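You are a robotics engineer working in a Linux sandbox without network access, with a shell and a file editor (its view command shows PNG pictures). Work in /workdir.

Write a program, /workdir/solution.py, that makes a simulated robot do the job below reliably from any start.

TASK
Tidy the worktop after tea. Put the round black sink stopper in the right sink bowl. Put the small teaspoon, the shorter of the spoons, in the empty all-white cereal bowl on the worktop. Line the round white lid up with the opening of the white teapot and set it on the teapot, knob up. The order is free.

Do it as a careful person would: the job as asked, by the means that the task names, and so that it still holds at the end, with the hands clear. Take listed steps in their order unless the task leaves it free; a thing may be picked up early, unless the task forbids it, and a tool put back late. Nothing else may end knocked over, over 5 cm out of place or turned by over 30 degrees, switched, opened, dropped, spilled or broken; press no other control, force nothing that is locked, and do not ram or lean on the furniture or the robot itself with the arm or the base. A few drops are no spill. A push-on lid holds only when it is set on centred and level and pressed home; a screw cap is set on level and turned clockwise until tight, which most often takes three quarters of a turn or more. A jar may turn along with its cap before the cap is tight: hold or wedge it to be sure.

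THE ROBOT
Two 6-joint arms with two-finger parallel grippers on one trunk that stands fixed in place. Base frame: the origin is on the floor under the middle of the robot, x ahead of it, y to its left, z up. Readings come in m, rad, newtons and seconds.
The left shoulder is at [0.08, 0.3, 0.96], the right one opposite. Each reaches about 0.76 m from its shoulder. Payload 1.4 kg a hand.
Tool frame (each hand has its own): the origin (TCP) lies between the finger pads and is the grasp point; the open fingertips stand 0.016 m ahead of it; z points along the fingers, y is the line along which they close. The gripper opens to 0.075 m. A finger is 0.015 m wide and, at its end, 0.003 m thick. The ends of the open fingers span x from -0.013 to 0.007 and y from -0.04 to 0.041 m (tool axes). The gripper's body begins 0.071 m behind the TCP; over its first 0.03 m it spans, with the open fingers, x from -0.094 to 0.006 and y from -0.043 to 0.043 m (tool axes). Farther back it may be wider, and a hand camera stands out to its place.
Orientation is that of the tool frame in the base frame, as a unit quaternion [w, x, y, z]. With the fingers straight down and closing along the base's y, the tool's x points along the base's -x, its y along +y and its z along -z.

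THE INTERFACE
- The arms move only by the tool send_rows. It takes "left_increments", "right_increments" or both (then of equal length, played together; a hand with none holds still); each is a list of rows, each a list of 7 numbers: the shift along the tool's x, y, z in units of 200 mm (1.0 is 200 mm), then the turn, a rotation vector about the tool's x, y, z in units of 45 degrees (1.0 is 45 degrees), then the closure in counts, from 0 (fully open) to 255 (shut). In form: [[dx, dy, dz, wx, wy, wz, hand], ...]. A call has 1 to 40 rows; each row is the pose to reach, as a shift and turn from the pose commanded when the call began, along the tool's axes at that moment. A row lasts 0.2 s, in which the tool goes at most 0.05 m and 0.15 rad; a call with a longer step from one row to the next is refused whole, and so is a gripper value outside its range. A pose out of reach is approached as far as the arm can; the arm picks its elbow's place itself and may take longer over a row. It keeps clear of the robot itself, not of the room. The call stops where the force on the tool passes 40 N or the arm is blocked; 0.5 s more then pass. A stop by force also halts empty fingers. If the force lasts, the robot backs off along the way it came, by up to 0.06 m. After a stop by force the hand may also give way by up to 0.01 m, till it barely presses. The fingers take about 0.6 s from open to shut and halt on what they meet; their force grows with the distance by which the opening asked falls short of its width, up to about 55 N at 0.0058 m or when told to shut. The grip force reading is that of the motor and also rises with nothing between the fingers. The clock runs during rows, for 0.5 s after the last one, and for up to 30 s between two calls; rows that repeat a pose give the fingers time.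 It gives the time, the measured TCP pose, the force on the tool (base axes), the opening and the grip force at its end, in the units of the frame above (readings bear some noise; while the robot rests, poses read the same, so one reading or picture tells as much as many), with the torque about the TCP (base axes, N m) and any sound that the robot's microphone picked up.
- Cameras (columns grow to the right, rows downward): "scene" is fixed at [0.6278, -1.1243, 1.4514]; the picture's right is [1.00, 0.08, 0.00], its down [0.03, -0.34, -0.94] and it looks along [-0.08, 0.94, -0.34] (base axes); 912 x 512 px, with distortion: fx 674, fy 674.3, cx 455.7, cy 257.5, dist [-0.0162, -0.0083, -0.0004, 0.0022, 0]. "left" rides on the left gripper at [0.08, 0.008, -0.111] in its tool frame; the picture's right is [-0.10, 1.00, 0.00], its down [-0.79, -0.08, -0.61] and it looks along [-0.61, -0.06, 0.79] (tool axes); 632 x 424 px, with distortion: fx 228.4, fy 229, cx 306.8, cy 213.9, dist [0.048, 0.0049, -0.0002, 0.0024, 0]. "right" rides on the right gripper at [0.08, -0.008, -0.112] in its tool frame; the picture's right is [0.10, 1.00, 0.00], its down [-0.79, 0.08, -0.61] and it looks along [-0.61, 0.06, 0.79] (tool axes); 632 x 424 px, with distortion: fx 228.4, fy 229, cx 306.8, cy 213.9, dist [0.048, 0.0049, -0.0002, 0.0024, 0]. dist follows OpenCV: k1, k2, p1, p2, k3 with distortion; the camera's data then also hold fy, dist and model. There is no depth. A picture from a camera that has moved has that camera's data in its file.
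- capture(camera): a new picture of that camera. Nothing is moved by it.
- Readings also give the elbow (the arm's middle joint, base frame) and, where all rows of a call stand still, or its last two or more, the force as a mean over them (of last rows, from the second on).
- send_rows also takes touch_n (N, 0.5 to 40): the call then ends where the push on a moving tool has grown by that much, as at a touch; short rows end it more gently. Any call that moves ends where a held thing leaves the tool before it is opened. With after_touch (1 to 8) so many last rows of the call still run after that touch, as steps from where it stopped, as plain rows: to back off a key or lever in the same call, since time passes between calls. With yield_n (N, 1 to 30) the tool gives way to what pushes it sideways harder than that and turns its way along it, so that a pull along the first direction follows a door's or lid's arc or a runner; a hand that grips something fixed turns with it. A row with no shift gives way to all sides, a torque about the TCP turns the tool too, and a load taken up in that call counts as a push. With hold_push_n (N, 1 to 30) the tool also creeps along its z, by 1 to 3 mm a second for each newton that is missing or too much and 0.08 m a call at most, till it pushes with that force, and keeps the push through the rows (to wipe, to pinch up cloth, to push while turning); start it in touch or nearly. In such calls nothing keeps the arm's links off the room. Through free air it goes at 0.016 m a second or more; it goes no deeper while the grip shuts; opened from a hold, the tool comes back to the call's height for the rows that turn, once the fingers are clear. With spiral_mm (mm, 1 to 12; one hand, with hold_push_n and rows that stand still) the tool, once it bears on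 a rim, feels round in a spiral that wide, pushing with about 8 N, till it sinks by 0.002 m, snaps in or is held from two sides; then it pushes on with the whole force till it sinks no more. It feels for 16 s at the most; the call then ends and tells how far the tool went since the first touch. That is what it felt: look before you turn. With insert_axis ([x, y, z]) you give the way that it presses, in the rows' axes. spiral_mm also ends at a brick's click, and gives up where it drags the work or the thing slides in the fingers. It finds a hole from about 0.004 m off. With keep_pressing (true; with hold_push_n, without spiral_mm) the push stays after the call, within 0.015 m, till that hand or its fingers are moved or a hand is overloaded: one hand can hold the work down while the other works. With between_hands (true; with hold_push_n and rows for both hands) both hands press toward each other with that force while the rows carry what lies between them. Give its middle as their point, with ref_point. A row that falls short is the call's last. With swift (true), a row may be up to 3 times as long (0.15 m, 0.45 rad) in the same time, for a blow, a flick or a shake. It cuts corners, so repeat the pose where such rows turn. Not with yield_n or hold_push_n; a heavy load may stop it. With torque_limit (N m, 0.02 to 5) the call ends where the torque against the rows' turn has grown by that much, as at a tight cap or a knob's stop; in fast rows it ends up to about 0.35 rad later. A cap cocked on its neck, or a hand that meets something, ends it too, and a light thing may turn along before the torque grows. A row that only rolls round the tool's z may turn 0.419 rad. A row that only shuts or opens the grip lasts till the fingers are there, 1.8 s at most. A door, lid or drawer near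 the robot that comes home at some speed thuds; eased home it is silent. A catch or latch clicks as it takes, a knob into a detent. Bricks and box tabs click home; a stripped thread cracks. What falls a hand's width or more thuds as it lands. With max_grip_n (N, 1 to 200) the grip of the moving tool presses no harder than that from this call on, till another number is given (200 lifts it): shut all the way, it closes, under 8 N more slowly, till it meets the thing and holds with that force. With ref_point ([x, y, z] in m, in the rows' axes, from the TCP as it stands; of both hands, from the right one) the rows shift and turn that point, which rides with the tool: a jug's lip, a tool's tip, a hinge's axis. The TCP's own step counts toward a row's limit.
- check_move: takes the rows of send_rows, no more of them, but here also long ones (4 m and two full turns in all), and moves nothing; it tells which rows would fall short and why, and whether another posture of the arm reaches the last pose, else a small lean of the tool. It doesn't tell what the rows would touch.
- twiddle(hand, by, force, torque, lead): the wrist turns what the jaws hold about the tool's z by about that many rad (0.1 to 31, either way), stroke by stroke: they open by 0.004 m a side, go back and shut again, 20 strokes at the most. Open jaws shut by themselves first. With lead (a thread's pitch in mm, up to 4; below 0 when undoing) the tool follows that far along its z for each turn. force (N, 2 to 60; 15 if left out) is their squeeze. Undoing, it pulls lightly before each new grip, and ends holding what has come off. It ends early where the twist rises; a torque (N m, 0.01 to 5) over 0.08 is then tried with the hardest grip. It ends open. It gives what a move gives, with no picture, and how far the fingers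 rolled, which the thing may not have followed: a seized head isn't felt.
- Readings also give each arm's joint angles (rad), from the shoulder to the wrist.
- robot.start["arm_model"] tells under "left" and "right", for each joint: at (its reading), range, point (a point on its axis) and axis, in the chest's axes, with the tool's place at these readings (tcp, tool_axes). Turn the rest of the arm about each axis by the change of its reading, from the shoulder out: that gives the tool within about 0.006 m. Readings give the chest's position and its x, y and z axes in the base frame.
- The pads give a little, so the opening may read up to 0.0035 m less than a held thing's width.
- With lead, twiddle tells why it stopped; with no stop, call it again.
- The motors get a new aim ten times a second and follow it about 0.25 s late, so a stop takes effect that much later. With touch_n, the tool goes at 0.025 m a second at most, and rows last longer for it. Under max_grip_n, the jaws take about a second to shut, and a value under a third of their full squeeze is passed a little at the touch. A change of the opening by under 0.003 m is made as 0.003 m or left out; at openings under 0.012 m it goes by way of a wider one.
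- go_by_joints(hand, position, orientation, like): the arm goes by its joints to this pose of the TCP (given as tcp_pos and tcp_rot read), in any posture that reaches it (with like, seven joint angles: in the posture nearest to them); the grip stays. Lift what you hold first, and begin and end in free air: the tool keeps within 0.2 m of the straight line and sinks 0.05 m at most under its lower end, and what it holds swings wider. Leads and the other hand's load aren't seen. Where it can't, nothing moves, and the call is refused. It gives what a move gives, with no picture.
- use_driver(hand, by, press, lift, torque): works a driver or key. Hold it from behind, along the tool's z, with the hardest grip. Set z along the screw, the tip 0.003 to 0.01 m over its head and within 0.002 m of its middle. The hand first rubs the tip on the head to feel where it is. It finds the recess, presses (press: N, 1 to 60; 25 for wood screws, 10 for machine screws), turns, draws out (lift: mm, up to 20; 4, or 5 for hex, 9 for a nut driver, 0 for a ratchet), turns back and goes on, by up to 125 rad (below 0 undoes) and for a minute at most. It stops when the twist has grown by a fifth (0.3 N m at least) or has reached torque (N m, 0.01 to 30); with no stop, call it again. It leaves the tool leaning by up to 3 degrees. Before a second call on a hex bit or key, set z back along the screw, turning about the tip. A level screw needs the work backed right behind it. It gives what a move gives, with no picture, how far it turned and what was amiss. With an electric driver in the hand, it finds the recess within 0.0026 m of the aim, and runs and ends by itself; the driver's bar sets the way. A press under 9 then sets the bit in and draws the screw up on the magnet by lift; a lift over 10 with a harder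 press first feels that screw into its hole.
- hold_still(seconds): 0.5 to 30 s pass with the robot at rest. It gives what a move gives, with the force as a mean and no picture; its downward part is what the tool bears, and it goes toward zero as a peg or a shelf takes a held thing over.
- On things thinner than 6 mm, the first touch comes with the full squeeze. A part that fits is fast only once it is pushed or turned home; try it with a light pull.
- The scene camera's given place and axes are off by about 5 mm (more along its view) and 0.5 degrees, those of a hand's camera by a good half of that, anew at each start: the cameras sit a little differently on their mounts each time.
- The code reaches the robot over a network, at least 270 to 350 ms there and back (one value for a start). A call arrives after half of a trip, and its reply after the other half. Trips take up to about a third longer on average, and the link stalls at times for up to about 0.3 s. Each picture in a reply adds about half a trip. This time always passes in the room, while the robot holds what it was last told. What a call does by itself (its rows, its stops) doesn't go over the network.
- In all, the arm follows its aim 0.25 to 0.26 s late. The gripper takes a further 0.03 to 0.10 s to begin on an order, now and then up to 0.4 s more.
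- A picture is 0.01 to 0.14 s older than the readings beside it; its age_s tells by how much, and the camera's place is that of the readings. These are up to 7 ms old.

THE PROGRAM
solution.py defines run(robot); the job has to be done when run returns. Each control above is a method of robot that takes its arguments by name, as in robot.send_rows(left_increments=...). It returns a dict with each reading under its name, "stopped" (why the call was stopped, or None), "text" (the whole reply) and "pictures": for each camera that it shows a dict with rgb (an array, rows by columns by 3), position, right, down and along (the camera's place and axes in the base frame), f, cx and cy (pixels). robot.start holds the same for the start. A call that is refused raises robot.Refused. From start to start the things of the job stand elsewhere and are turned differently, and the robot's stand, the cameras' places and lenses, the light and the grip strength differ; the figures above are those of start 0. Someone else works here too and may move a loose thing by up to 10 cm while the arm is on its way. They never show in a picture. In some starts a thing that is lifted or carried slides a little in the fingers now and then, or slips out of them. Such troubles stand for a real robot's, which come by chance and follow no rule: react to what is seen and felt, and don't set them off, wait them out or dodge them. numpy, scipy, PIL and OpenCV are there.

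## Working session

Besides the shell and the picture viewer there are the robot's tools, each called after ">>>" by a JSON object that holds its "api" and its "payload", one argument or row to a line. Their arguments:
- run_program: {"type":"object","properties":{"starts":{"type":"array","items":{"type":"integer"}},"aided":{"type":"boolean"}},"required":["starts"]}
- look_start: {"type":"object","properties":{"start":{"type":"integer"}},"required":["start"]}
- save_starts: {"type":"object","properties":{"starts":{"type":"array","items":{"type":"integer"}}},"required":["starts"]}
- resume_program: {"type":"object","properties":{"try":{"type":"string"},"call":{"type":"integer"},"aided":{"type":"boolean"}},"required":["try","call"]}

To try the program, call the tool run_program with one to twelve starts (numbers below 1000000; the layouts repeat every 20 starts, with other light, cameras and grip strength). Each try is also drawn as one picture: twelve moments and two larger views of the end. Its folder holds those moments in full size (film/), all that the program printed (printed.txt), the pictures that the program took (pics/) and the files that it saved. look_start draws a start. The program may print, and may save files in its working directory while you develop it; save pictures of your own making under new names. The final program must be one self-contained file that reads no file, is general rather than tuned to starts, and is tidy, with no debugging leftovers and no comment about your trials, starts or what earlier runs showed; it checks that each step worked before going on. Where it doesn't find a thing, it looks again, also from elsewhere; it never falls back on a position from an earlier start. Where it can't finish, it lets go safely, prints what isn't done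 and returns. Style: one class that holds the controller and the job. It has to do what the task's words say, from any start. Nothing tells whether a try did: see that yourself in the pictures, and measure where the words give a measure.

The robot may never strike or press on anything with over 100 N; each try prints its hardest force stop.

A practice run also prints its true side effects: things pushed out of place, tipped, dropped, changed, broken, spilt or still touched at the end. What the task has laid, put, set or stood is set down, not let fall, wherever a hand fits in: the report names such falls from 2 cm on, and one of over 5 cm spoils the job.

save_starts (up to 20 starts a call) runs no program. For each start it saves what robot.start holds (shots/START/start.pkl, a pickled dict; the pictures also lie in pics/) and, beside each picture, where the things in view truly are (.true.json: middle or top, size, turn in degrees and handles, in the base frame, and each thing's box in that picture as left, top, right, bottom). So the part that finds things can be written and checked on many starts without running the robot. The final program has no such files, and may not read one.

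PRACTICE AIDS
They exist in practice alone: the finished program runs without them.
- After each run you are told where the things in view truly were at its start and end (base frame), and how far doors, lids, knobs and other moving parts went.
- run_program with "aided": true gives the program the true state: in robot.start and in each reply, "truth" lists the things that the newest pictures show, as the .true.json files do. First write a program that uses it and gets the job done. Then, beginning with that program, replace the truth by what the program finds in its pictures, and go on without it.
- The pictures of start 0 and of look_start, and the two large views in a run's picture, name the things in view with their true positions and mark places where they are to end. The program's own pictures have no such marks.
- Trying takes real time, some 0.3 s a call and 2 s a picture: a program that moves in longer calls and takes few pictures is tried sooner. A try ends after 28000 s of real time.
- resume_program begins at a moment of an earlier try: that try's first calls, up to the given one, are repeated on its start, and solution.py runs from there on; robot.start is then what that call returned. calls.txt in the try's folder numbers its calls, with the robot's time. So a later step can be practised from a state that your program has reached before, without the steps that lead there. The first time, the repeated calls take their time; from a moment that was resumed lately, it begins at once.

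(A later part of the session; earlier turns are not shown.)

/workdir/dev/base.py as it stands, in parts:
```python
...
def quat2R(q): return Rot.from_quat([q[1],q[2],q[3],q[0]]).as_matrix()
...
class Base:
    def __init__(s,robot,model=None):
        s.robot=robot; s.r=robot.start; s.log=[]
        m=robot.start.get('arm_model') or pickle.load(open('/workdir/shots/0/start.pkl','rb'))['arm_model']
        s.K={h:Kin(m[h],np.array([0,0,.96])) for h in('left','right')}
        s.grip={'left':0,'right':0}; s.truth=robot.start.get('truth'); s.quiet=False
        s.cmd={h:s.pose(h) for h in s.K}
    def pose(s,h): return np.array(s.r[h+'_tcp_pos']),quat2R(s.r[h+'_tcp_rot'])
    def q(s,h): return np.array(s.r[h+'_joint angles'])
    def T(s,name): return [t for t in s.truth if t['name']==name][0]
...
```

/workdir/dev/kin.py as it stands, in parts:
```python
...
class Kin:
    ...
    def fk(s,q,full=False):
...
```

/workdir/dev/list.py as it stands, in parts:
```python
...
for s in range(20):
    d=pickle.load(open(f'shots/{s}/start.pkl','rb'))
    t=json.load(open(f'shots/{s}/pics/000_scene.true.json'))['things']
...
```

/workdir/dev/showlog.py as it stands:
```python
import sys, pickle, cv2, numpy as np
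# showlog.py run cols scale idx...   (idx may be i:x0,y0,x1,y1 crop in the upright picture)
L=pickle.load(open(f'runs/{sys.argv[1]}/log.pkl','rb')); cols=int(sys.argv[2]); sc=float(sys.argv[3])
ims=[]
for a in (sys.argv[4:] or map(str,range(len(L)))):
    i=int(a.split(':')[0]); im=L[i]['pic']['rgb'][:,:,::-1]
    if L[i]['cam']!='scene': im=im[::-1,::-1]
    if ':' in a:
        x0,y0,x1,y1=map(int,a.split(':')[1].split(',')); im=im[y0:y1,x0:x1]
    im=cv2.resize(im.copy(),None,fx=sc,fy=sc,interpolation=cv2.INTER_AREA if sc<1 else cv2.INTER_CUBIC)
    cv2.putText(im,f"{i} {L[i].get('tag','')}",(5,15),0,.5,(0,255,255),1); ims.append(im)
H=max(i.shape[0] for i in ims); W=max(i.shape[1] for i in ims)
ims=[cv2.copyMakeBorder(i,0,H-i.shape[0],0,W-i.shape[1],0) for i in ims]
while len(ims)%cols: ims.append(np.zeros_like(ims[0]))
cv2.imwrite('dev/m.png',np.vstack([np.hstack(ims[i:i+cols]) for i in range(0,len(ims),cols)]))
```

View /workdir/dev/m.png

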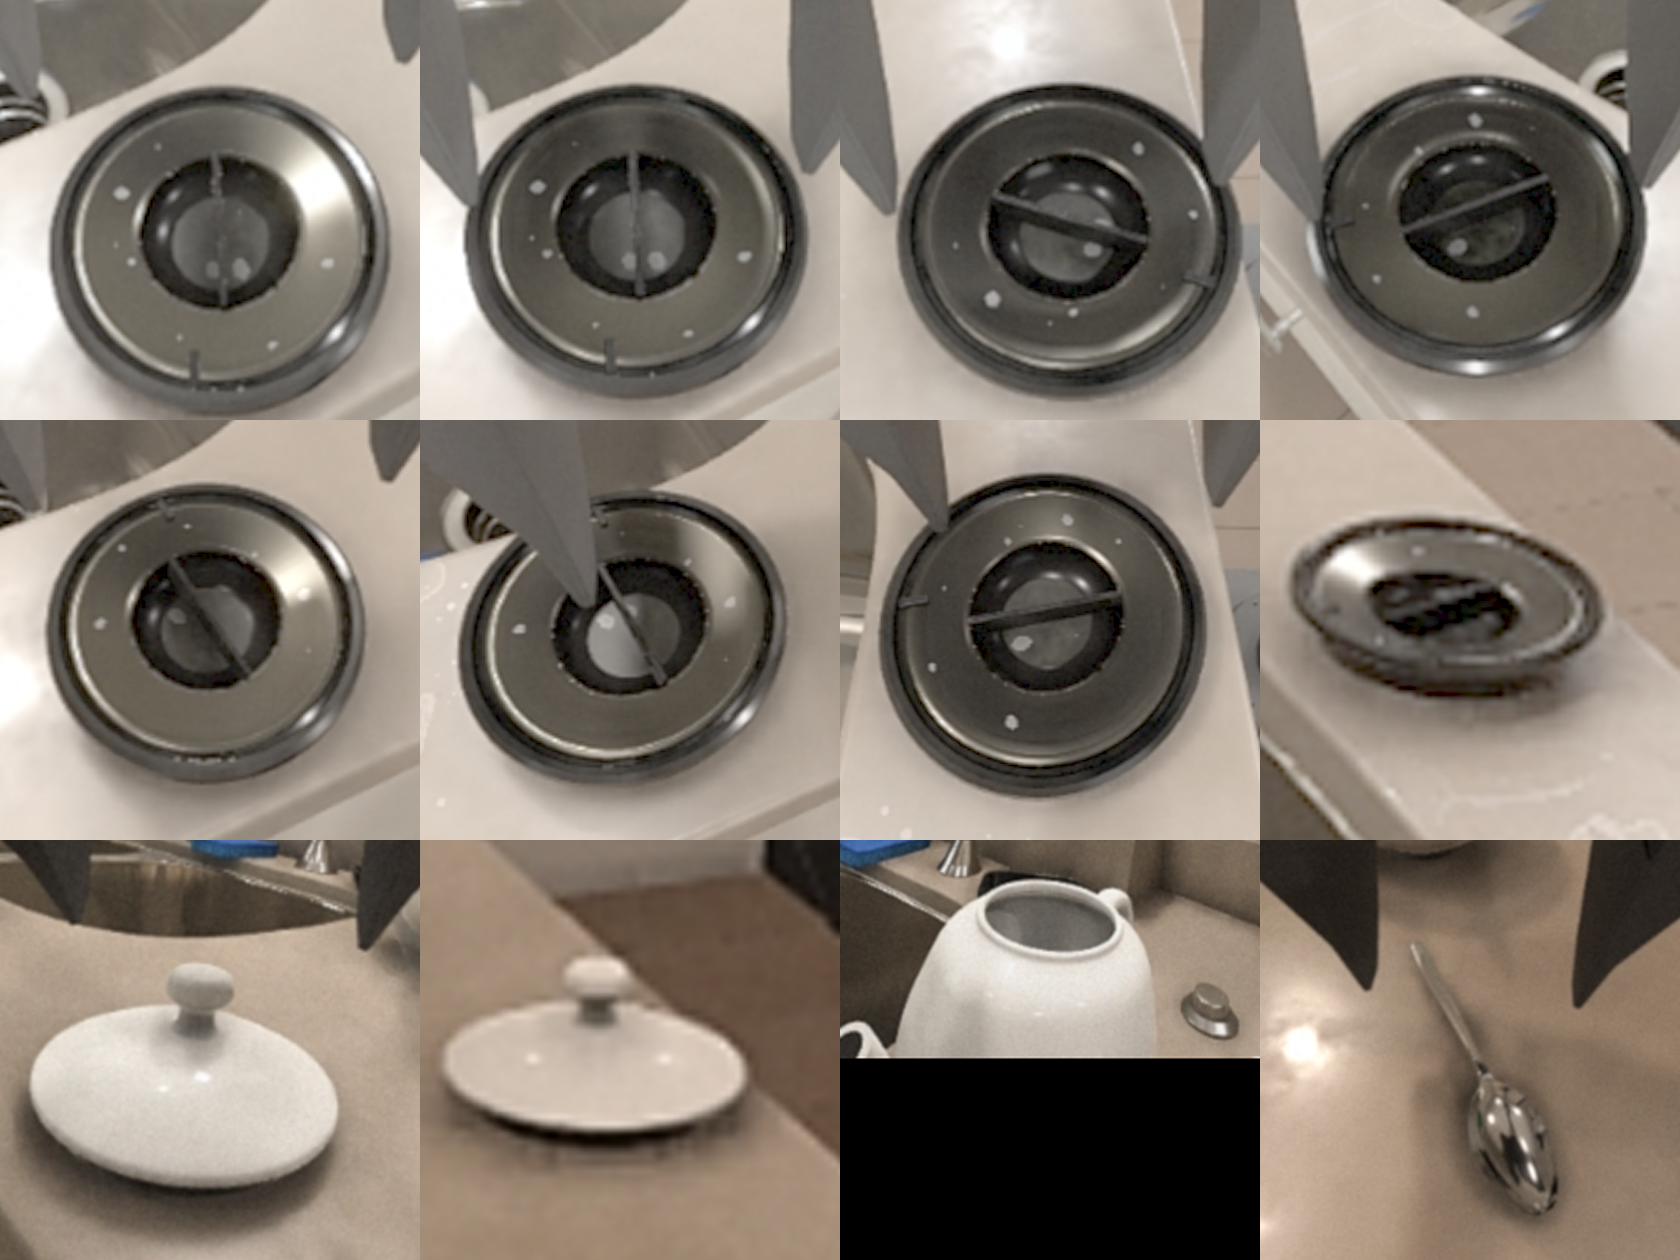

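```bash
cd /workdir
cat > dev/cal.py <<'E'
import sys, pickle, cv2, numpy as np
sys.path.insert(0,'dev')
from scipy.spatial.transform import Rotation as Rot
from scipy.optimize import least_squares
from scipy.ndimage import map_coordinates as mc
from base import quat2R
def projc(p,c):
    z=np.maximum(c[...,2],1e-3); x,y=c[...,0]/z,c[...,1]/z; k1,k2,p1,p2,k3=p['dist']; r=np.minimum(x*x+y*y,9); g=1+k1*r+k2*r*r
    return np.stack([p['f']*(x*g+2*p1*x*y+p2*(r+2*x*x))+p['cx'],p['fy']*(y*g+p1*(r+2*y*y)+2*p2*x*y)+p['cy']],-1)
def P(e,d,X):
    p=e['pic']; t=np.array(e['state'][e['cam']+'_tcp_pos']); R=Rot.from_rotvec(d[:3]).as_matrix()
    Xr=(X-t-d[3:6])@R+t
    return projc(p,(Xr-p['position'])@np.array([p['right'],p['down'],p['along']]).T)
A=np.linspace(0,2*np.pi,48,endpoint=False); U=np.c_[np.cos(A),np.sin(A),0*A]; Tn=np.c_[-np.sin(A),np.cos(A),0*A]
G0=np.array([.043,.921,.0445,.925,.0745,.977,.036,1.028,.38,.004])
def model(e,g,sx=0):
    T={t['name']:t for t in e['truth']}; X=[];D=[];K=[]
    for k,(n,r,z) in enumerate((('teapot lid',g[0],g[1]),('sink stopper',g[2],g[3]),('cereal bowl',g[4],g[5]),('teapot',g[6],g[7]))):
        c=np.array([*T[n]['centre'][:2],z])
        if n=='teapot': a=np.radians(T[n]['yaw']); c[:2]+=g[9]*np.array([np.cos(a),np.sin(a)])
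        X.append(c+r*U);D.append(Tn);K+= [k]*48
    ys=np.arange(-.7,.7,.02); X.append(np.c_[0*ys+g[8]+sx,ys,0*ys+.909]); D.append(np.tile([0,-1.,0],(len(ys),1))); K+=[4]*len(ys)
    return np.vstack(X),np.vstack(D),np.array(K)
def samp(im,u): return mc(im,[u[...,1],u[...,0]],order=1,cval=0)
def masks(L):
    M={}
    for h in('left','right'):
        s=np.array([e['pic']['rgb'].max(2) for e in L if e['cam']==h]); m=(np.percentile(s,85,axis=0)<125).astype(np.uint8)
        M[h]=1-cv2.dilate(cv2.morphologyEx(m,cv2.MORPH_OPEN,np.ones((3,3))),np.ones((9,9)))
    return M
POL=np.array([-1,1,-1,1,0])
def prep(e,M):
    g=np.log(e['pic']['rgb'][:,:,2].astype(np.float32)+25); e['g']=g; e['m']=M[e['cam']].astype(np.float32); e['m'][:3]=0;e['m'][-3:]=0;e['m'][:,:3]=0;e['m'][:,-3:]=0
def un(e,d,g):
    X,D,K=model(e,g); u=P(e,d,X); t=P(e,d,X+1e-4*D)-u; n=np.c_[t[:,1],-t[:,0]]; n/=np.linalg.norm(n,axis=1)[:,None]+1e-12
    for k in range(4):
        s=K==k
        if ((u[s]-u[s].mean(0))*n[s]).sum()<0: n[s]*=-1
    return u,n,K
def coarse(e,g):
    b=cv2.GaussianBlur(e['g'],(0,0),2.); gx=cv2.Sobel(b,-1,1,0)*e['m'];gy=cv2.Sobel(b,-1,0,1)*e['m']
    X,D,K=model(e,g); _,n,_=un(e,np.zeros(6),g)
    def sc(d):
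        u=P(e,d,X); v=samp(gx,u)*n[:,0]+samp(gy,u)*n[:,1]; v=np.where(POL[K]==0,np.abs(v),v*POL[K]); return np.tanh(v/.3).sum()-(np.sum(d[3:]**2)/.006**2)
    rng=np.random.default_rng(0); S=np.r_[[.05]*3,[.004]*3]
    C=rng.normal(size=(1500,6))*S
    for it in range(5):
        s=np.array([sc(d) for d in C]); top=C[np.argsort(-s)[:10]]; S=S*.45
        C=np.vstack([top,np.repeat(top,25,0)+rng.normal(size=(250,6))*S])
    return top[0]
def edges(e,d,g,w):
    u,n,K=un(e,d,g); o=np.arange(-w,w+.01,.25); b=cv2.GaussianBlur(e['g'],(0,0),.7); b=np.exp(b)
    q=u[:,None]+o[None,:,None]*n[:,None]; v=samp(b,q+.5*n[:,None])-samp(b,q-.5*n[:,None]); v=np.where(POL[K][:,None]==0,np.abs(v),v*POL[K][:,None])
    j=v.argmax(1); ok=(samp(e['m'],q).min(1)>.9)&(v.max(1)>5)&(j>0)&(j<len(o)-1)
    return ok,u+o[j][:,None]*n,n
if __name__=='__main__':
    Ls=[[e for e in pickle.load(open(f'runs/{r}/log.pkl','rb')) if e['cam']!='scene'] for r in sys.argv[1:]]
    E=[]
    for k,L in enumerate(Ls):
        M=masks(L)
        for i,e in enumerate(L): prep(e,M); e['id']=(k,i); e['d']=coarse(e,G0); E.append(e)
    g=G0.copy()
    for w in(4,3,2.5,2,2):
        for e in E:
            ok,tgt,n=e['ed']=edges(e,e['d'],g,w); X=model(e,g)[0]
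            e['d']=least_squares(lambda d:np.r_[((P(e,d,X)-tgt)*n).sum(1)[ok]/.5,d[:3]/.1,d[3:]/.01],e['d'],loss='soft_l1',x_scale=[.01]*3+[.001]*3).x
        f=lambda g:np.concatenate([((P(e,e['d'],model(e,g)[0])-e['ed'][1])*e['ed'][2]).sum(1)[e['ed'][0]]/.5 for e in E]+[(g-G0)/.003])
        g=least_squares(f,g,loss='soft_l1',x_scale=.001).x; print(g.round(4),np.median(np.abs(f(g)))*.5)
    for e in E:
        R=quat2R(e['state'][e['cam']+'_tcp_rot']); d=e['d']; ok,tgt,n=e['ed']; r=((P(e,d,model(e,g)[0])-tgt)*n).sum(1)
        K=model(e,g)[2]
        print(e['id'],e['cam'][0],'rot tool',np.degrees(R.T@d[:3]).round(1),'base',np.degrees(d[:3]).round(1),'t base',(d[3:]*1e3).round(1),'tool',(R.T@d[3:]*1e3).round(1),[int((ok&(np.abs(r)<.8)&(K==k)).sum()) for k in range(5)])
    pickle.dump((g,{e['id']:e['d'] for e in E}),open('dev/cal.pkl','wb'))
    ims=[]
    for e in [E[i] for i in (1,3,4,8,15,17)]:
        im=cv2.resize(e['pic']['rgb'][:,:,::-1],None,fx=1,fy=1)
        for u in P(e,e['d'],model(e,g)[0]):
            if np.abs(u).max()<2000: cv2.circle(im,(int(u[0]*16),int(u[1]*16)),12,(0,0,255),-1,cv2.LINE_AA,4)
        ims.append(im[::-1,::-1])
    cv2.imwrite('dev/m.png',np.vstack([np.hstack(ims[:3]),np.hstack(ims[3:])]))
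E
time python3 dev/cal.py 003_start0 003_start7
```

```text
[0.0431 0.9208 0.0446 0.9251 0.0747 0.9772 0.0364 1.0276 0.3802 0.0043] 0.38084875193721385
[0.0431 0.9206 0.0446 0.9254 0.0749 0.9774 0.0368 1.0273 0.3803 0.0044] 0.32697067391851015
[0.0431 0.9204 0.0446 0.9257 0.075  0.9776 0.037  1.0271 0.3804 0.0044] 0.2850625927403774
[0.0431 0.9203 0.0446 0.9259 0.0751 0.9777 0.0371 1.0269 0.3804 0.0044] 0.2620230707091989
[0.0431 0.9202 0.0445 0.926  0.0752 0.9778 0.0372 1.0267 0.3804 0.0044] 0.25185335230793915
(0, 0) r rot tool [ 1.   0.  -4.8] base [-2.4 -0.4  4.2] t base [-2.4 -3.6  2.3] tool [ 2.1 -3.1 -3.1] [44, 31, 44, 16, 36]
(0, 1) r rot tool [ 0.9 -0.1 -4.9] base [-2.1 -1.4  4.3] t base [ 0.1 -3.7  0.8] tool [ 1.4 -3.2 -1.3] [47, 19, 36, 14, 41]
(0, 2) r rot tool [ 0.7 -0.8 -5. ] base [-2.8 -1.3  4. ] t base [-3.4 -4.1 -1.5] tool [ 4.4 -3.4 -0.6] [48, 33, 28, 43, 22]
(0, 3) r rot tool [ 0.8 -0.1 -5.1] base [-3.1 -1.3  3.9] t base [-3.3 -2.3 -0.5] tool [ 3.6 -1.  -1.6] [48, 27, 37, 37, 12]
(0, 4) r rot tool [ 1.5  0.5 -4.1] base [-3.8 -1.   1.8] t base [-2.1 -0.6  0.4] tool [ 1.2  0.2 -1.9] [0, 0, 47, 44, 0]
(0, 5) r rot tool [ 2.  -0.5 -3.9] base [-3.8 -2.1  0.3] t base [  7.    4.2 -10.5] tool [ 5.   1.1 12.3] [0, 0, 0, 48, 0]
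(0, 6) r rot tool [ 0.5 -0.3 -5. ] base [-2.5 -0.6  4.4] t base [-6.  -1.2 -1.6] tool [ 4.  -4.8 -1.1] [6, 0, 32, 42, 9]
(0, 7) r rot tool [ 0.5 -0.2 -4.7] base [-1.8 -1.2  4.3] t base [ 2.7 -2.3  1.7] tool [ 1.6 -3.5 -0.8] [36, 9, 28, 40, 9]
(0, 8) r rot tool [ 1.   0.6 -4.8] base [-2.5 -1.1  4.2] t base [ 1.6 -3.3 -0.3] tool [ 0.8 -3.6  0.1] [48, 16, 18, 0, 27]
(0, 9) r rot tool [-1.  -0.4 -4.3] base [-1.6 -1.7  3.8] t base [-1.8 -6.8  3.6] tool [ 1.4 -4.4 -6.4] [21, 14, 19, 4, 36]
(0, 10) r rot tool [-1.1 -0.2 -4.8] base [-2.  -1.7  4.2] t base [-3.6 -9.   5. ] tool [ 2.3 -5.1 -9.4] [18, 13, 27, 0, 38]
(0, 11) r rot tool [ 1.4  0.4 -4.8] base [-3.  -0.1  4. ] t base [-3.1  0.4 -0.1] tool [ 2.7  1.  -1. ] [20, 0, 32, 0, 0]
(0, 12) r rot tool [ 0.   1.9 -5.6] base [-1.8  1.6  5.4] t base [ 1.2 -2.2 -0.6] tool [-0.5 -2.4  0.7] [5, 0, 5, 10, 0]
(0, 13) r rot tool [ 1.   0.2 -5. ] base [-2.6  0.2  4.3] t base [-3.8 -1.9  4.2] tool [ 2.2 -1.9 -5.2] [43, 16, 42, 0, 41]
(0, 14) l rot tool [-2.  -1.1  2.7] base [ 2.5 -1.6 -2. ] t base [ 2.3 -3.   7. ] tool [-4.8 -2.6 -5.7] [44, 11, 0, 14, 33]
(0, 15) l rot tool [-1.4 -1.1  3.1] base [ 1.5 -2.2 -2.5] t base [ 5.9 -7.2 -0.7] tool [-8.  -3.1  3.7] [28, 33, 47, 21, 45]
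(0, 16) l rot tool [-0.7 -1.   3.9] base [ 2.6 -2.2 -2.2] t base [ 7.5 -7.7  4.8] tool [-10.4  -3.9   3.7] [0, 0, 44, 11, 0]
(0, 17) l rot tool [-0.8 -1.   3.2] base [ 1.1 -1.3 -3. ] t base [ 6.5 -2.5 -2.1] tool [-6.4 -0.6  3.3] [43, 28, 16, 0, 13]
(0, 18) l rot tool [-1.  -1.3  3. ] base [ 0.7 -1.6 -3. ] t base [ 6.1 -1.7 -3.4] tool [-6.3  0.   3.4] [28, 27, 10, 0, 13]
(0, 19) l rot tool [-4.7 -0.4  2.7] base [-0.  -4.7 -2.8] t base [ 1.6 -6.9 -2.7] tool [-7.   1.   2.6] [9, 25, 3, 0, 13]
(0, 20) l rot tool [ 0.7 -5.8  3.1] base [ 4.2 -4.  -3.1] t base [-1.   1.  -6.9] tool [-0.2  1.3  6.9] [0, 27, 0, 0, 14]
(0, 21) l rot tool [-0.3 -0.7  3.2] base [ 1.4 -0.8 -2.8] t base [7.9 0.8 0.3] tool [-7.5  1.3  2.5] [15, 28, 35, 0, 0]
(1, 0) r rot tool [ 2.4  3.4 -2.1] base [-3.5  2.8  1.2] t base [-3.  -5.7  2.2] tool [ 3.1 -5.  -3.4] [44, 33, 47, 0, 39]
(1, 1) r rot tool [ 2.3  3.4 -2.3] base [-4.3  1.5  1.3] t base [ 1.2 -9.3  1.3] tool [ 3.  -8.6 -2.5] [43, 20, 29, 2, 40]
(1, 2) r rot tool [ 3.   1.4 -2.9] base [-4.2  0.7  1. ] t base [-1.4 -9.7 -3.1] tool [ 4.3 -9.3  1.2] [47, 33, 35, 41, 17]
(1, 3) r rot tool [ 2.2  2.6 -2.3] base [-3.9  1.3  0.7] t base [-4.5 -5.2 -5.2] tool [ 7.9 -3.3  0.9] [37, 29, 42, 31, 4]
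(1, 4) r rot tool [ 1.9  3.  -1.9] base [-3.5  1.8  0. ] t base [ -6.7  -9.  -11.2] tool [14.6 -5.9  1.3] [0, 0, 48, 42, 0]
(1, 5) r rot tool [ 2.6  5.7 -1.7] base [-4.8  4.2 -1.3] t base [ 22.1  10.6 -16.6] tool [ 1.8  1.2 29.5] [0, 0, 0, 30, 0]
(1, 6) r rot tool [ 3.5  0.1 -2.2] base [-3.4  2.   1.3] t base [-3.3 -3.9 -5.1] tool [ 1.1 -6.7  2.8] [0, 0, 33, 38, 10]
(1, 7) r rot tool [-0.9  3.5 -2.3] base [-4.   1.2  1.1] t base [-0.7 -7.5 -1.7] tool [ 7.7 -0.2  0.1] [18, 19, 36, 14, 9]
(1, 8) r rot tool [ 2.6  3.6 -2.4] base [-4.8  0.7  1.3] t base [  1.8 -10.2  -1.6] tool [ 5.3 -9.  -0.2] [44, 15, 18, 0, 30]
(1, 9) r rot tool [ 2.3  4.2 -2.3] base [-5.2  1.2  0. ] t base [ 1.9 -8.1 -6.6] tool [ 7.2 -7.5  2.2] [29, 15, 16, 0, 32]
(1, 10) r rot tool [-0.6  2.6 -2.6] base [-2.7  1.1  2.2] t base [ -3.3 -18.9  -0.9] tool [ 10.9 -12.7  -9.6] [20, 7, 19, 0, 36]
(1, 11) r rot tool [ 2.2  2.6 -1.7] base [-2.8  2.4  0.8] t base [-6.1  0.4 -2.7] tool [6.6 0.9 0.4] [10, 0, 28, 30, 0]
(1, 12) r rot tool [ 0.6  1.8 -4.9] base [-1.7  1.6  4.7] t base [15.  -7.1 -8.3] tool [-12.6  -8.3  10.8] [0, 0, 4, 18, 0]
(1, 13) r rot tool [ 2.4  3.1 -2.2] base [-3.   3.1  1.2] t base [-4.2 -1.4  1.3] tool [ 3.5 -1.4 -2.7] [44, 11, 32, 0, 41]
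(1, 14) l rot tool [ 0.6  0.9 -1.2] base [-0.8  1.1  1. ] t base [-3.8 -0.3  1.8] tool [ 2.9 -0.9 -2.9] [44, 8, 19, 16, 36]
(1, 15) l rot tool [ 0.1  1.3 -1. ] base [0.3 1.3 0.9] t base [-1.7  1.6 -0.4] tool [ 2.3  0.5 -0.4] [21, 39, 31, 29, 45]
(1, 16) l rot tool [-0.1  1.5 -0.4] base [0.4 1.5 0.3] t base [-4.1 -3.2 -1.7] tool [ 2.9 -4.6 -0.5] [0, 0, 48, 26, 0]
(1, 17) l rot tool [ 0.9  1.4 -0.9] base [-0.6  1.7  0.8] t base [-1.2  1.3  1.2] tool [ 1.4  0.9 -1.5] [44, 22, 25, 0, 19]
(1, 18) l rot tool [ 1.   1.1 -1. ] base [-0.6  1.4  1. ] t base [0.1 1.4 2.1] tool [ 0.3  1.4 -2.1] [37, 17, 23, 0, 18]
(1, 19) l rot tool [-2.1 -1.9 -1.3] base [-1.8 -2.2  1.4] t base [-2.   5.8  0.8] tool [ 5.9 -1.6 -0.7] [7, 23, 7, 0, 7]
(1, 20) l rot tool [-0.4  0.7 -1. ] base [-0.3  0.7  1. ] t base [ 0.7  0.1 -0.1] tool [-0.5 -0.5  0.1] [0, 24, 0, 0, 16]
(1, 21) l rot tool [ 0.9  1.4 -1. ] base [-1.1  1.4  0.6] t base [-1.6  0.4  2.4] tool [ 0.7  0.2 -2.8] [20, 30, 32, 9, 0]
real	0m11.634s
user	0m12.621s
sys	0m0.196s
```

View /workdir/dev/m.png

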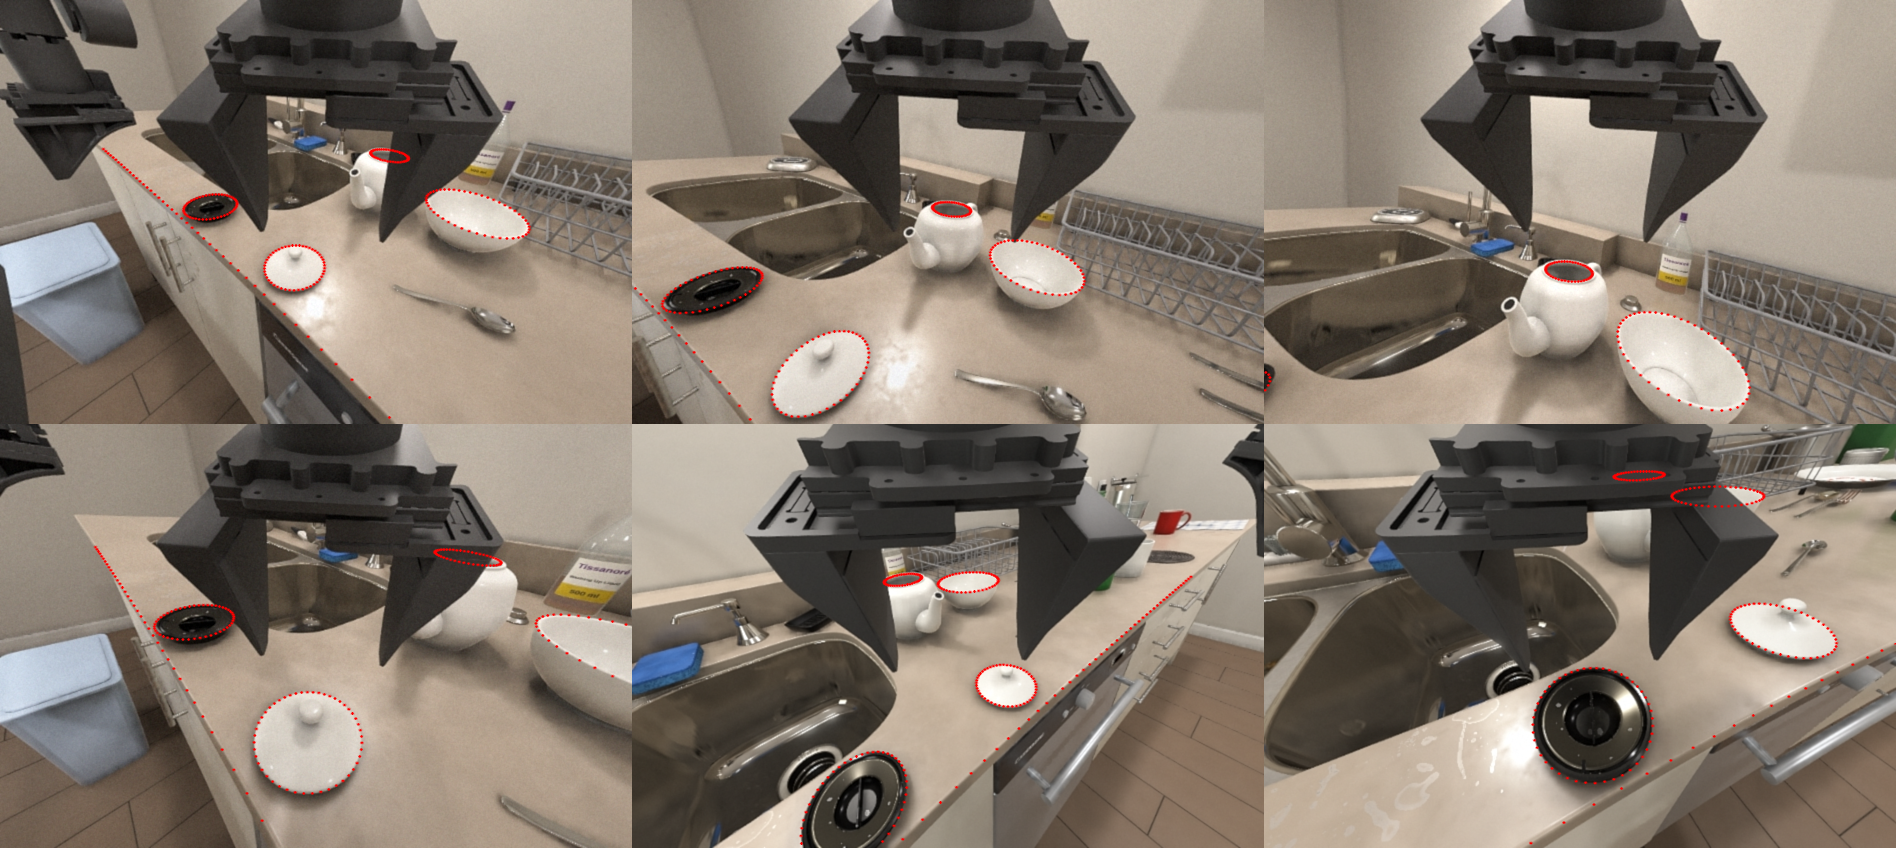

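```bash
cd /workdir; cat > dev/cal2.py <<'E'
import sys; sys.path.insert(0,'dev')
from cal import *
from kin import Kin
g,DD=pickle.load(open('dev/cal.pkl','rb'))
np.set_printoptions(linewidth=200,suppress=True)
for k,(run,s) in enumerate((('003_start0',0),('003_start7',7))):
    L=[e for e in pickle.load(open(f'runs/{run}/log.pkl','rb')) if e['cam']!='scene']; M=masks(L)
    st=pickle.load(open(f'shots/{s}/start.pkl','rb'))
    for h in('right','left'):
        K=Kin(st['arm_model'][h],np.array([0,0,.96])); E=[]
        for i,e in enumerate(L):
            if e['cam']!=h: continue
            prep(e,M); e['d']=DD[(k,i)]; e['i']=i; q=np.array(e['state'][h+'_joint angles']); p,R,Pj,Aj=K.fk(q,True)
            t=np.array(e['state'][h+'_tcp_pos']); e['fkerr']=(p-t)*1e3
            J=np.vstack([Aj.T,np.cross(Aj,t-Pj).T]); Rt=quat2R(e['state'][h+'_tcp_rot'])
            B=np.zeros((6,6)); B[:3,:3]=Rt; B[3:,3:]=Rt
            # gravity flex: torque-ish = lever of links beyond each joint
            m=[(Pj[2],1.),(Pj[3],1.),(.5*(Pj[4]+t),1.)]
            tau=np.array([sum(np.cross(c-Pj[j],[0,0,-w])@Aj[j] for n,(c,w) in enumerate(m) if n>=[0,0,1,2,2,2][j]) for j in range(6)])
            e['J']=np.hstack([J,B,(J*tau)[:,1:4]]); e['ed']=edges(e,e['d'],g,2); e['X']=model(e,g)[0]; E.append(e)
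        S=np.r_[[.05]*6,[.006]*3,[.003]*3,[.03,.05,.1]]
        def res(x,E): return np.concatenate([((P(e,e['J']@x,e['X'])-e['ed'][1])*e['ed'][2]).sum(1)[e['ed'][0]]/.5 for e in E]+[x/S])
        x=least_squares(res,np.zeros(15),args=(E,),loss='soft_l1',x_scale=S).x
        for w in(3,2,2):
            for e in E: e['ed']=edges(e,e['J']@x,g,w)
            x=least_squares(res,x,args=(E,),loss='cauchy',x_scale=S).x
        print(run,h,'dq',np.degrees(x[:6]).round(2),'mount',np.degrees(x[6:9]).round(2),(x[9:12]*1e3).round(1),'flex',x[12:].round(3),'med px',np.median(np.abs(res(x,E)))*.5)
        for e in E:
            d0=e['J']@x; ok,tgt,n=edges(e,d0,g,2.5)
            o=least_squares(lambda d:np.r_[((P(e,d0+d,e['X'])-tgt)*n).sum(1)[ok]/.5,d[:3]/.005,d[3:]/.002],np.zeros(6),loss='soft_l1',x_scale=[.01]*3+[.001]*3).x
            print('   ',e['i'],'tcp err',(d0[3:]*1e3).round(1),'resid',np.degrees(o[:3]).round(2),(o[3:]*1e3).round(1),'fk',e['fkerr'].round(1))
E
time python3 dev/cal2.py
```

```text
003_start0 right dq [ 0.36 -0.11 -2.3   0.84  0.48 -4.55] mount [ 0.55  0.08 -0.06] [ 2.1 -0.1  1.9] flex [0.007 0.038 0.065] med px 0.49786768105742235
    0 tcp err [-2.1 -3.7  2.1] resid [ 0.06 -0.01 -0.15] [-0.4 -0.2 -0.4] fk [0.  0.3 0.3]
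    1 tcp err [-1.  -3.8  1.5] resid [ 0.09 -0.12 -0.01] [ 0.9  0.3 -0.7] fk [ 0.  -0.5  0.1]
    2 tcp err [-2.5 -4.2  1.4] resid [ 0.1  -0.49  0.03] [-0.9  0.2 -1.7] fk [-0.1 -0.5 -0.3]
    3 tcp err [-2.4 -3.5  0.4] resid [ 0.05 -0.27  0.12] [-1.   1.1 -1.1] fk [ 0.3 -0.2 -0.1]
    4 tcp err [-2.4 -3.  -0.8] resid [ 0.26  0.05 -0.1 ] [-0.6 -1.6  1. ] fk [ 0.3 -0.2 -0.4]
    5 tcp err [-1.6 -2.2 -2.1] resid [ 0.16 -0.17 -0.02] [ 4.7  0.9 -2.9] fk [ 0.2 -0.1 -0.4]
    6 tcp err [-4.8 -0.3 -0.5] resid [ 0.01 -0.34  0.04] [-0.9 -0.3 -0.8] fk [-0.   0.1 -0.2]
    7 tcp err [ 1.9 -2.   2.8] resid [ 0.22 -0.04 -0.08] [ 0.3  1.1 -1.1] fk [-0.3 -0.   0.4]
    8 tcp err [-0.8 -3.1  0.2] resid [-0.11 -0.02 -0.1 ] [ 2.  -0.1 -1.2] fk [ 0.3 -0.3 -0.2]
    9 tcp err [ 0.9 -2.  -0.5] resid [-0.35  0.28 -0.19] [-0.  -0.5  0.3] fk [-0.2 -0.  -0.2]
    10 tcp err [ 1.  -2.3  0. ] resid [-0.18  0.08 -0.05] [-0.5  0.9  0.8] fk [-0.3 -0.1  0.1]
    11 tcp err [-2.7 -2.5 -0.1] resid [-0.18  0.14 -0.14] [ 0.1  2.5 -0.4] fk [-0.  -0.1 -0.5]
    12 tcp err [-2.5 -2.4 -0.2] resid [ 0.18 -0.2  -0.04] [-0.1  2.  -1.3] fk [-0.3  0.1  0.1]
    13 tcp err [-2.9 -3.6  2.4] resid [-0.12  0.15 -0.02] [-0.9  2.2  1.1] fk [-0.3  0.1 -0. ]
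003_start0 left dq [ 0.63 -0.93  1.88 -2.54  0.61 -2.55] mount [-0.05 -0.49  0.01] [-5.   0.9 -3.8] flex [ 0.012  0.014 -0.009] med px 0.2648237052025276
    14 tcp err [ 7.7  0.3 -1.2] resid [ 0.52 -0.19  0.42] [-2.8 -1.5  2.5] fk [ 0.3 -0.1  0.6]
    15 tcp err [ 7.4 -3.5 -0.9] resid [ 0.71 -0.32  0.3 ] [-1.2 -3.3  0.3] fk [-0.2  0.   0.6]
    16 tcp err [ 6.4 -3.7  1.8] resid [ 0.57  0.03 -0.19] [ 0.6 -1.   3. ] fk [-0.3  0.2 -0.3]
    17 tcp err [ 6.7 -1.5 -3.3] resid [ 0.31 -0.06  0.  ] [-0.2 -0.8  1.2] fk [-0.2 -0.1 -0.2]
    18 tcp err [ 6.9 -1.5 -4.7] resid [ 0.26 -0.38  0.13] [-0.6 -0.2  1.2] fk [ 0.3 -0.2  0.2]
    19 tcp err [ 4.1 -7.6 -4.1] resid [ 0.4  -0.47  0.39] [-0.4  0.2  0.2] fk [-0.3  0.  -0.1]
    20 tcp err [ 1.1  3.2 -4.9] resid [-0.28 -0.21 -0.25] [-0.5  0.3  0.3] fk [ 0.2 -0.3  0.1]
    21 tcp err [ 8.2 -0.5 -1.4] resid [ 0.01  0.26 -0.08] [-0.2  1.   1.6] fk [ 0.1  0.1 -0.3]
003_start7 right dq [ 0.16  0.75 -1.68  1.71  2.31 -2.23] mount [-0.21  0.42 -0.05] [-1.1 -1.1  2.6] flex [-0.002  0.019  0.259] med px 0.4984866777515838
    0 tcp err [-2.5 -9.3 -1.6] resid [-0.25  0.71 -0.32] [-0.2  3.2  2.5] fk [-0.2 -0.  -0.1]
    1 tcp err [ 0.5 -9.6 -2.5] resid [-0.55  0.57 -0.23] [ 0.3 -0.   3.2] fk [-0.3 -0.  -0.5]
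    2 tcp err [ -0.5 -11.3  -2.9] resid [-0.26 -0.24 -0.12] [-0.6  1.4  0.2] fk [-0.2 -0.1  0.1]
    3 tcp err [-2.8 -9.9 -5.5] resid [ 0.2  -0.37  0.01] [-0.8  3.2 -0.9] fk [ 0.3 -0.5 -0. ]
    4 tcp err [-3.3 -9.9 -8. ] resid [0.25 0.01 0.01] [-2.   0.2 -2.5] fk [-0.  -0.  -0.4]
    5 tcp err [ -1.9  -9.3 -11.1] resid [ 0.34 -0.53  0.  ] [ 3.3  4.6 -5.2] fk [ 0.3 -0.4 -0.1]
    6 tcp err [-4.7 -9.3 -7.2] resid [-0.2   0.37 -0.17] [1.2 4.1 1.2] fk [ 0.6 -0.4 -0.5]
    7 tcp err [-0.9 -7.5 -2. ] resid [ 0.16  0.12 -0.12] [0.3 0.3 0.4] fk [0.1 0.3 0.4]
    8 tcp err [ 1.  -9.6 -3.6] resid [-0.37 -0.05 -0.16] [-0.  -1.1  0.9] fk [ 0.1 -0.2 -0. ]
    9 tcp err [ 1.4 -9.3 -7.3] resid [-0.44  0.2  -0.24] [0.1 0.6 0. ] fk [-0.1  0.1 -0.4]
    10 tcp err [ 1.6 -9.4 -6.9] resid [-0.34  0.22 -0.24] [-0.1  0.7  0.9] fk [-0.1  0.1  0.1]
    11 tcp err [-3.9 -8.6 -3.2] resid [ 0.4  -0.04 -0.03] [ 1.   4.6 -1.4] fk [-0.1 -0.1  0.3]
    12 tcp err [-2.8 -8.5 -2.2] resid [-0.33  0.03  0.14] [0.8 1.8 1.2] fk [ 0.  -0.4 -0.5]
    13 tcp err [-4.4 -8.8 -1.2] resid [-0.21  0.45 -0.34] [0.3 7.3 1.2] fk [-0.1 -0.2 -0.1]
003_start7 left dq [-0.32 -1.16  6.62 -5.04  0.18  0.83] mount [1.23 2.01 0.03] [  1.5  -0.4 -21.8] flex [ 0.012 -0.048  0.048] med px 0.47672533024640834
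    14 tcp err [-2.   1.3  2.8] resid [ 0.15 -0.55  0.23] [-1.6 -1.2 -0.8] fk [ 0.4  0.2 -0.1]
    15 tcp err [-0.7  2.   3.1] resid [ 0.42 -0.65  0.18] [-0.7 -0.2 -3.3] fk [-0.1 -0.4 -0.2]
    16 tcp err [-3.8  4.1  0. ] resid [ 0.59 -0.64 -0.02] [ 0.8 -4.8 -1.2] fk [ 0.4  0.3 -0.1]
    17 tcp err [-1.7  2.2  2.4] resid [-0.02 -0.22 -0.18] [ 0.5 -0.8 -1.4] fk [ 0.1  0.2 -0.1]
    18 tcp err [0.5 1.4 2.3] resid [-0.08 -0.58 -0.08] [-0.4 -0.1  0. ] fk [-0.1 -0.4  0.1]
    19 tcp err [-0.1  3.8  2.6] resid [-0.97 -0.03  0.  ] [ 0.1  0.6 -2.5] fk [-0.  -0.3 -0.2]
    20 tcp err [0.7 0.7 2.3] resid [ 0.73 -0.05 -0.18] [-0.8 -0.1 -0.9] fk [-0.3 -0.2  0. ]
    21 tcp err [-1.7  1.7  2.8] resid [ 0.05 -0.37 -0.15] [ 0.4 -1.4 -0.6] fk [-0.2  0.1  0.2]
real	0m2.996s
user	0m5.237s
sys	0m0.112s
```

```bash
cd /workdir
cat > dev/fing.py <<'E'
import sys; sys.path.insert(0,'dev')
from cal import *
np.set_printoptions(linewidth=200,suppress=True)
out=[]
for h in('left','right'):
    S=[]
    for s in range(20):
        d=pickle.load(open(f'shots/{s}/start.pkl','rb')); p=d['pictures'][h]; R=quat2R(d[h+'_tcp_rot']); t=np.array(d[h+'_tcp_pos'])
        if s<3: print(h,(R.T@(p['position']-t)).round(4),(R.T@p['along']).round(3),(R.T@p['right']).round(3),p['f'],p['cx'],p['cy'],p['dist'])
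        S.append(p['rgb'][:,:,::-1].astype(float))
    out.append(np.mean(S,0))
    im=S[4].copy()
    pts=np.array([[x,y,z] for x,y,z in [(0,0,0),(0,.0375,0),(0,-.0375,0),(0,.0375,.016),(0,-.0375,.016),(.007,.0375,0),(.007,-.0375,0),(-.013,.0375,0),(-.013,-.0375,0),(.006,.0375,-.071),(.006,-.0375,-.071),(-.094,.0375,-.071),(-.094,-.0375,-.071)]])
    for u in projc(p,(pts@R.T+t-p['position'])@np.array([p['right'],p['down'],p['along']]).T): cv2.circle(out[-1],(int(u[0]*16),int(u[1]*16)),16,(0,0,255),-1,cv2.LINE_AA,4)
cv2.imwrite('dev/m.png',np.hstack([cv2.resize((255*(o[150:,90:540]/255)**.7).astype(np.uint8),None,fx=2,fy=2,interpolation=cv2.INTER_CUBIC) for o in out]))
E
python3 dev/fing.py
```

```text
left [ 0.0804  0.0075 -0.1113] [-0.611 -0.059  0.79 ] [-0.099  0.995 -0.001] 228.4 306.8 213.9 [ 0.048   0.0049 -0.0002  0.0024  0.    ]
left [ 0.079   0.0073 -0.1102] [-0.61  -0.059  0.79 ] [-0.099  0.995 -0.001] 228.4 306.8 213.9 [ 0.048   0.0049 -0.0002  0.0024  0.    ]
left [ 0.0805  0.0079 -0.1114] [-0.609 -0.06   0.791] [-0.1    0.995 -0.002] 228.4 306.8 213.9 [ 0.048   0.0049 -0.0002  0.0024  0.    ]
right [ 0.0803 -0.007  -0.1124] [-0.61   0.058  0.79 ] [0.097 0.995 0.002] 228.4 306.8 213.9 [ 0.048   0.0049 -0.0002  0.0024  0.    ]
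right [ 0.0806 -0.007  -0.1128] [-0.61  0.06  0.79] [ 0.097  0.995 -0.001] 228.4 306.8 213.9 [ 0.048   0.0049 -0.0002  0.0024  0.    ]
right [ 0.0793 -0.0073 -0.1125] [-0.608  0.06   0.791] [ 0.096  0.995 -0.001] 228.4 306.8 213.9 [ 0.048   0.0049 -0.0002  0.0024  0.    ]
```

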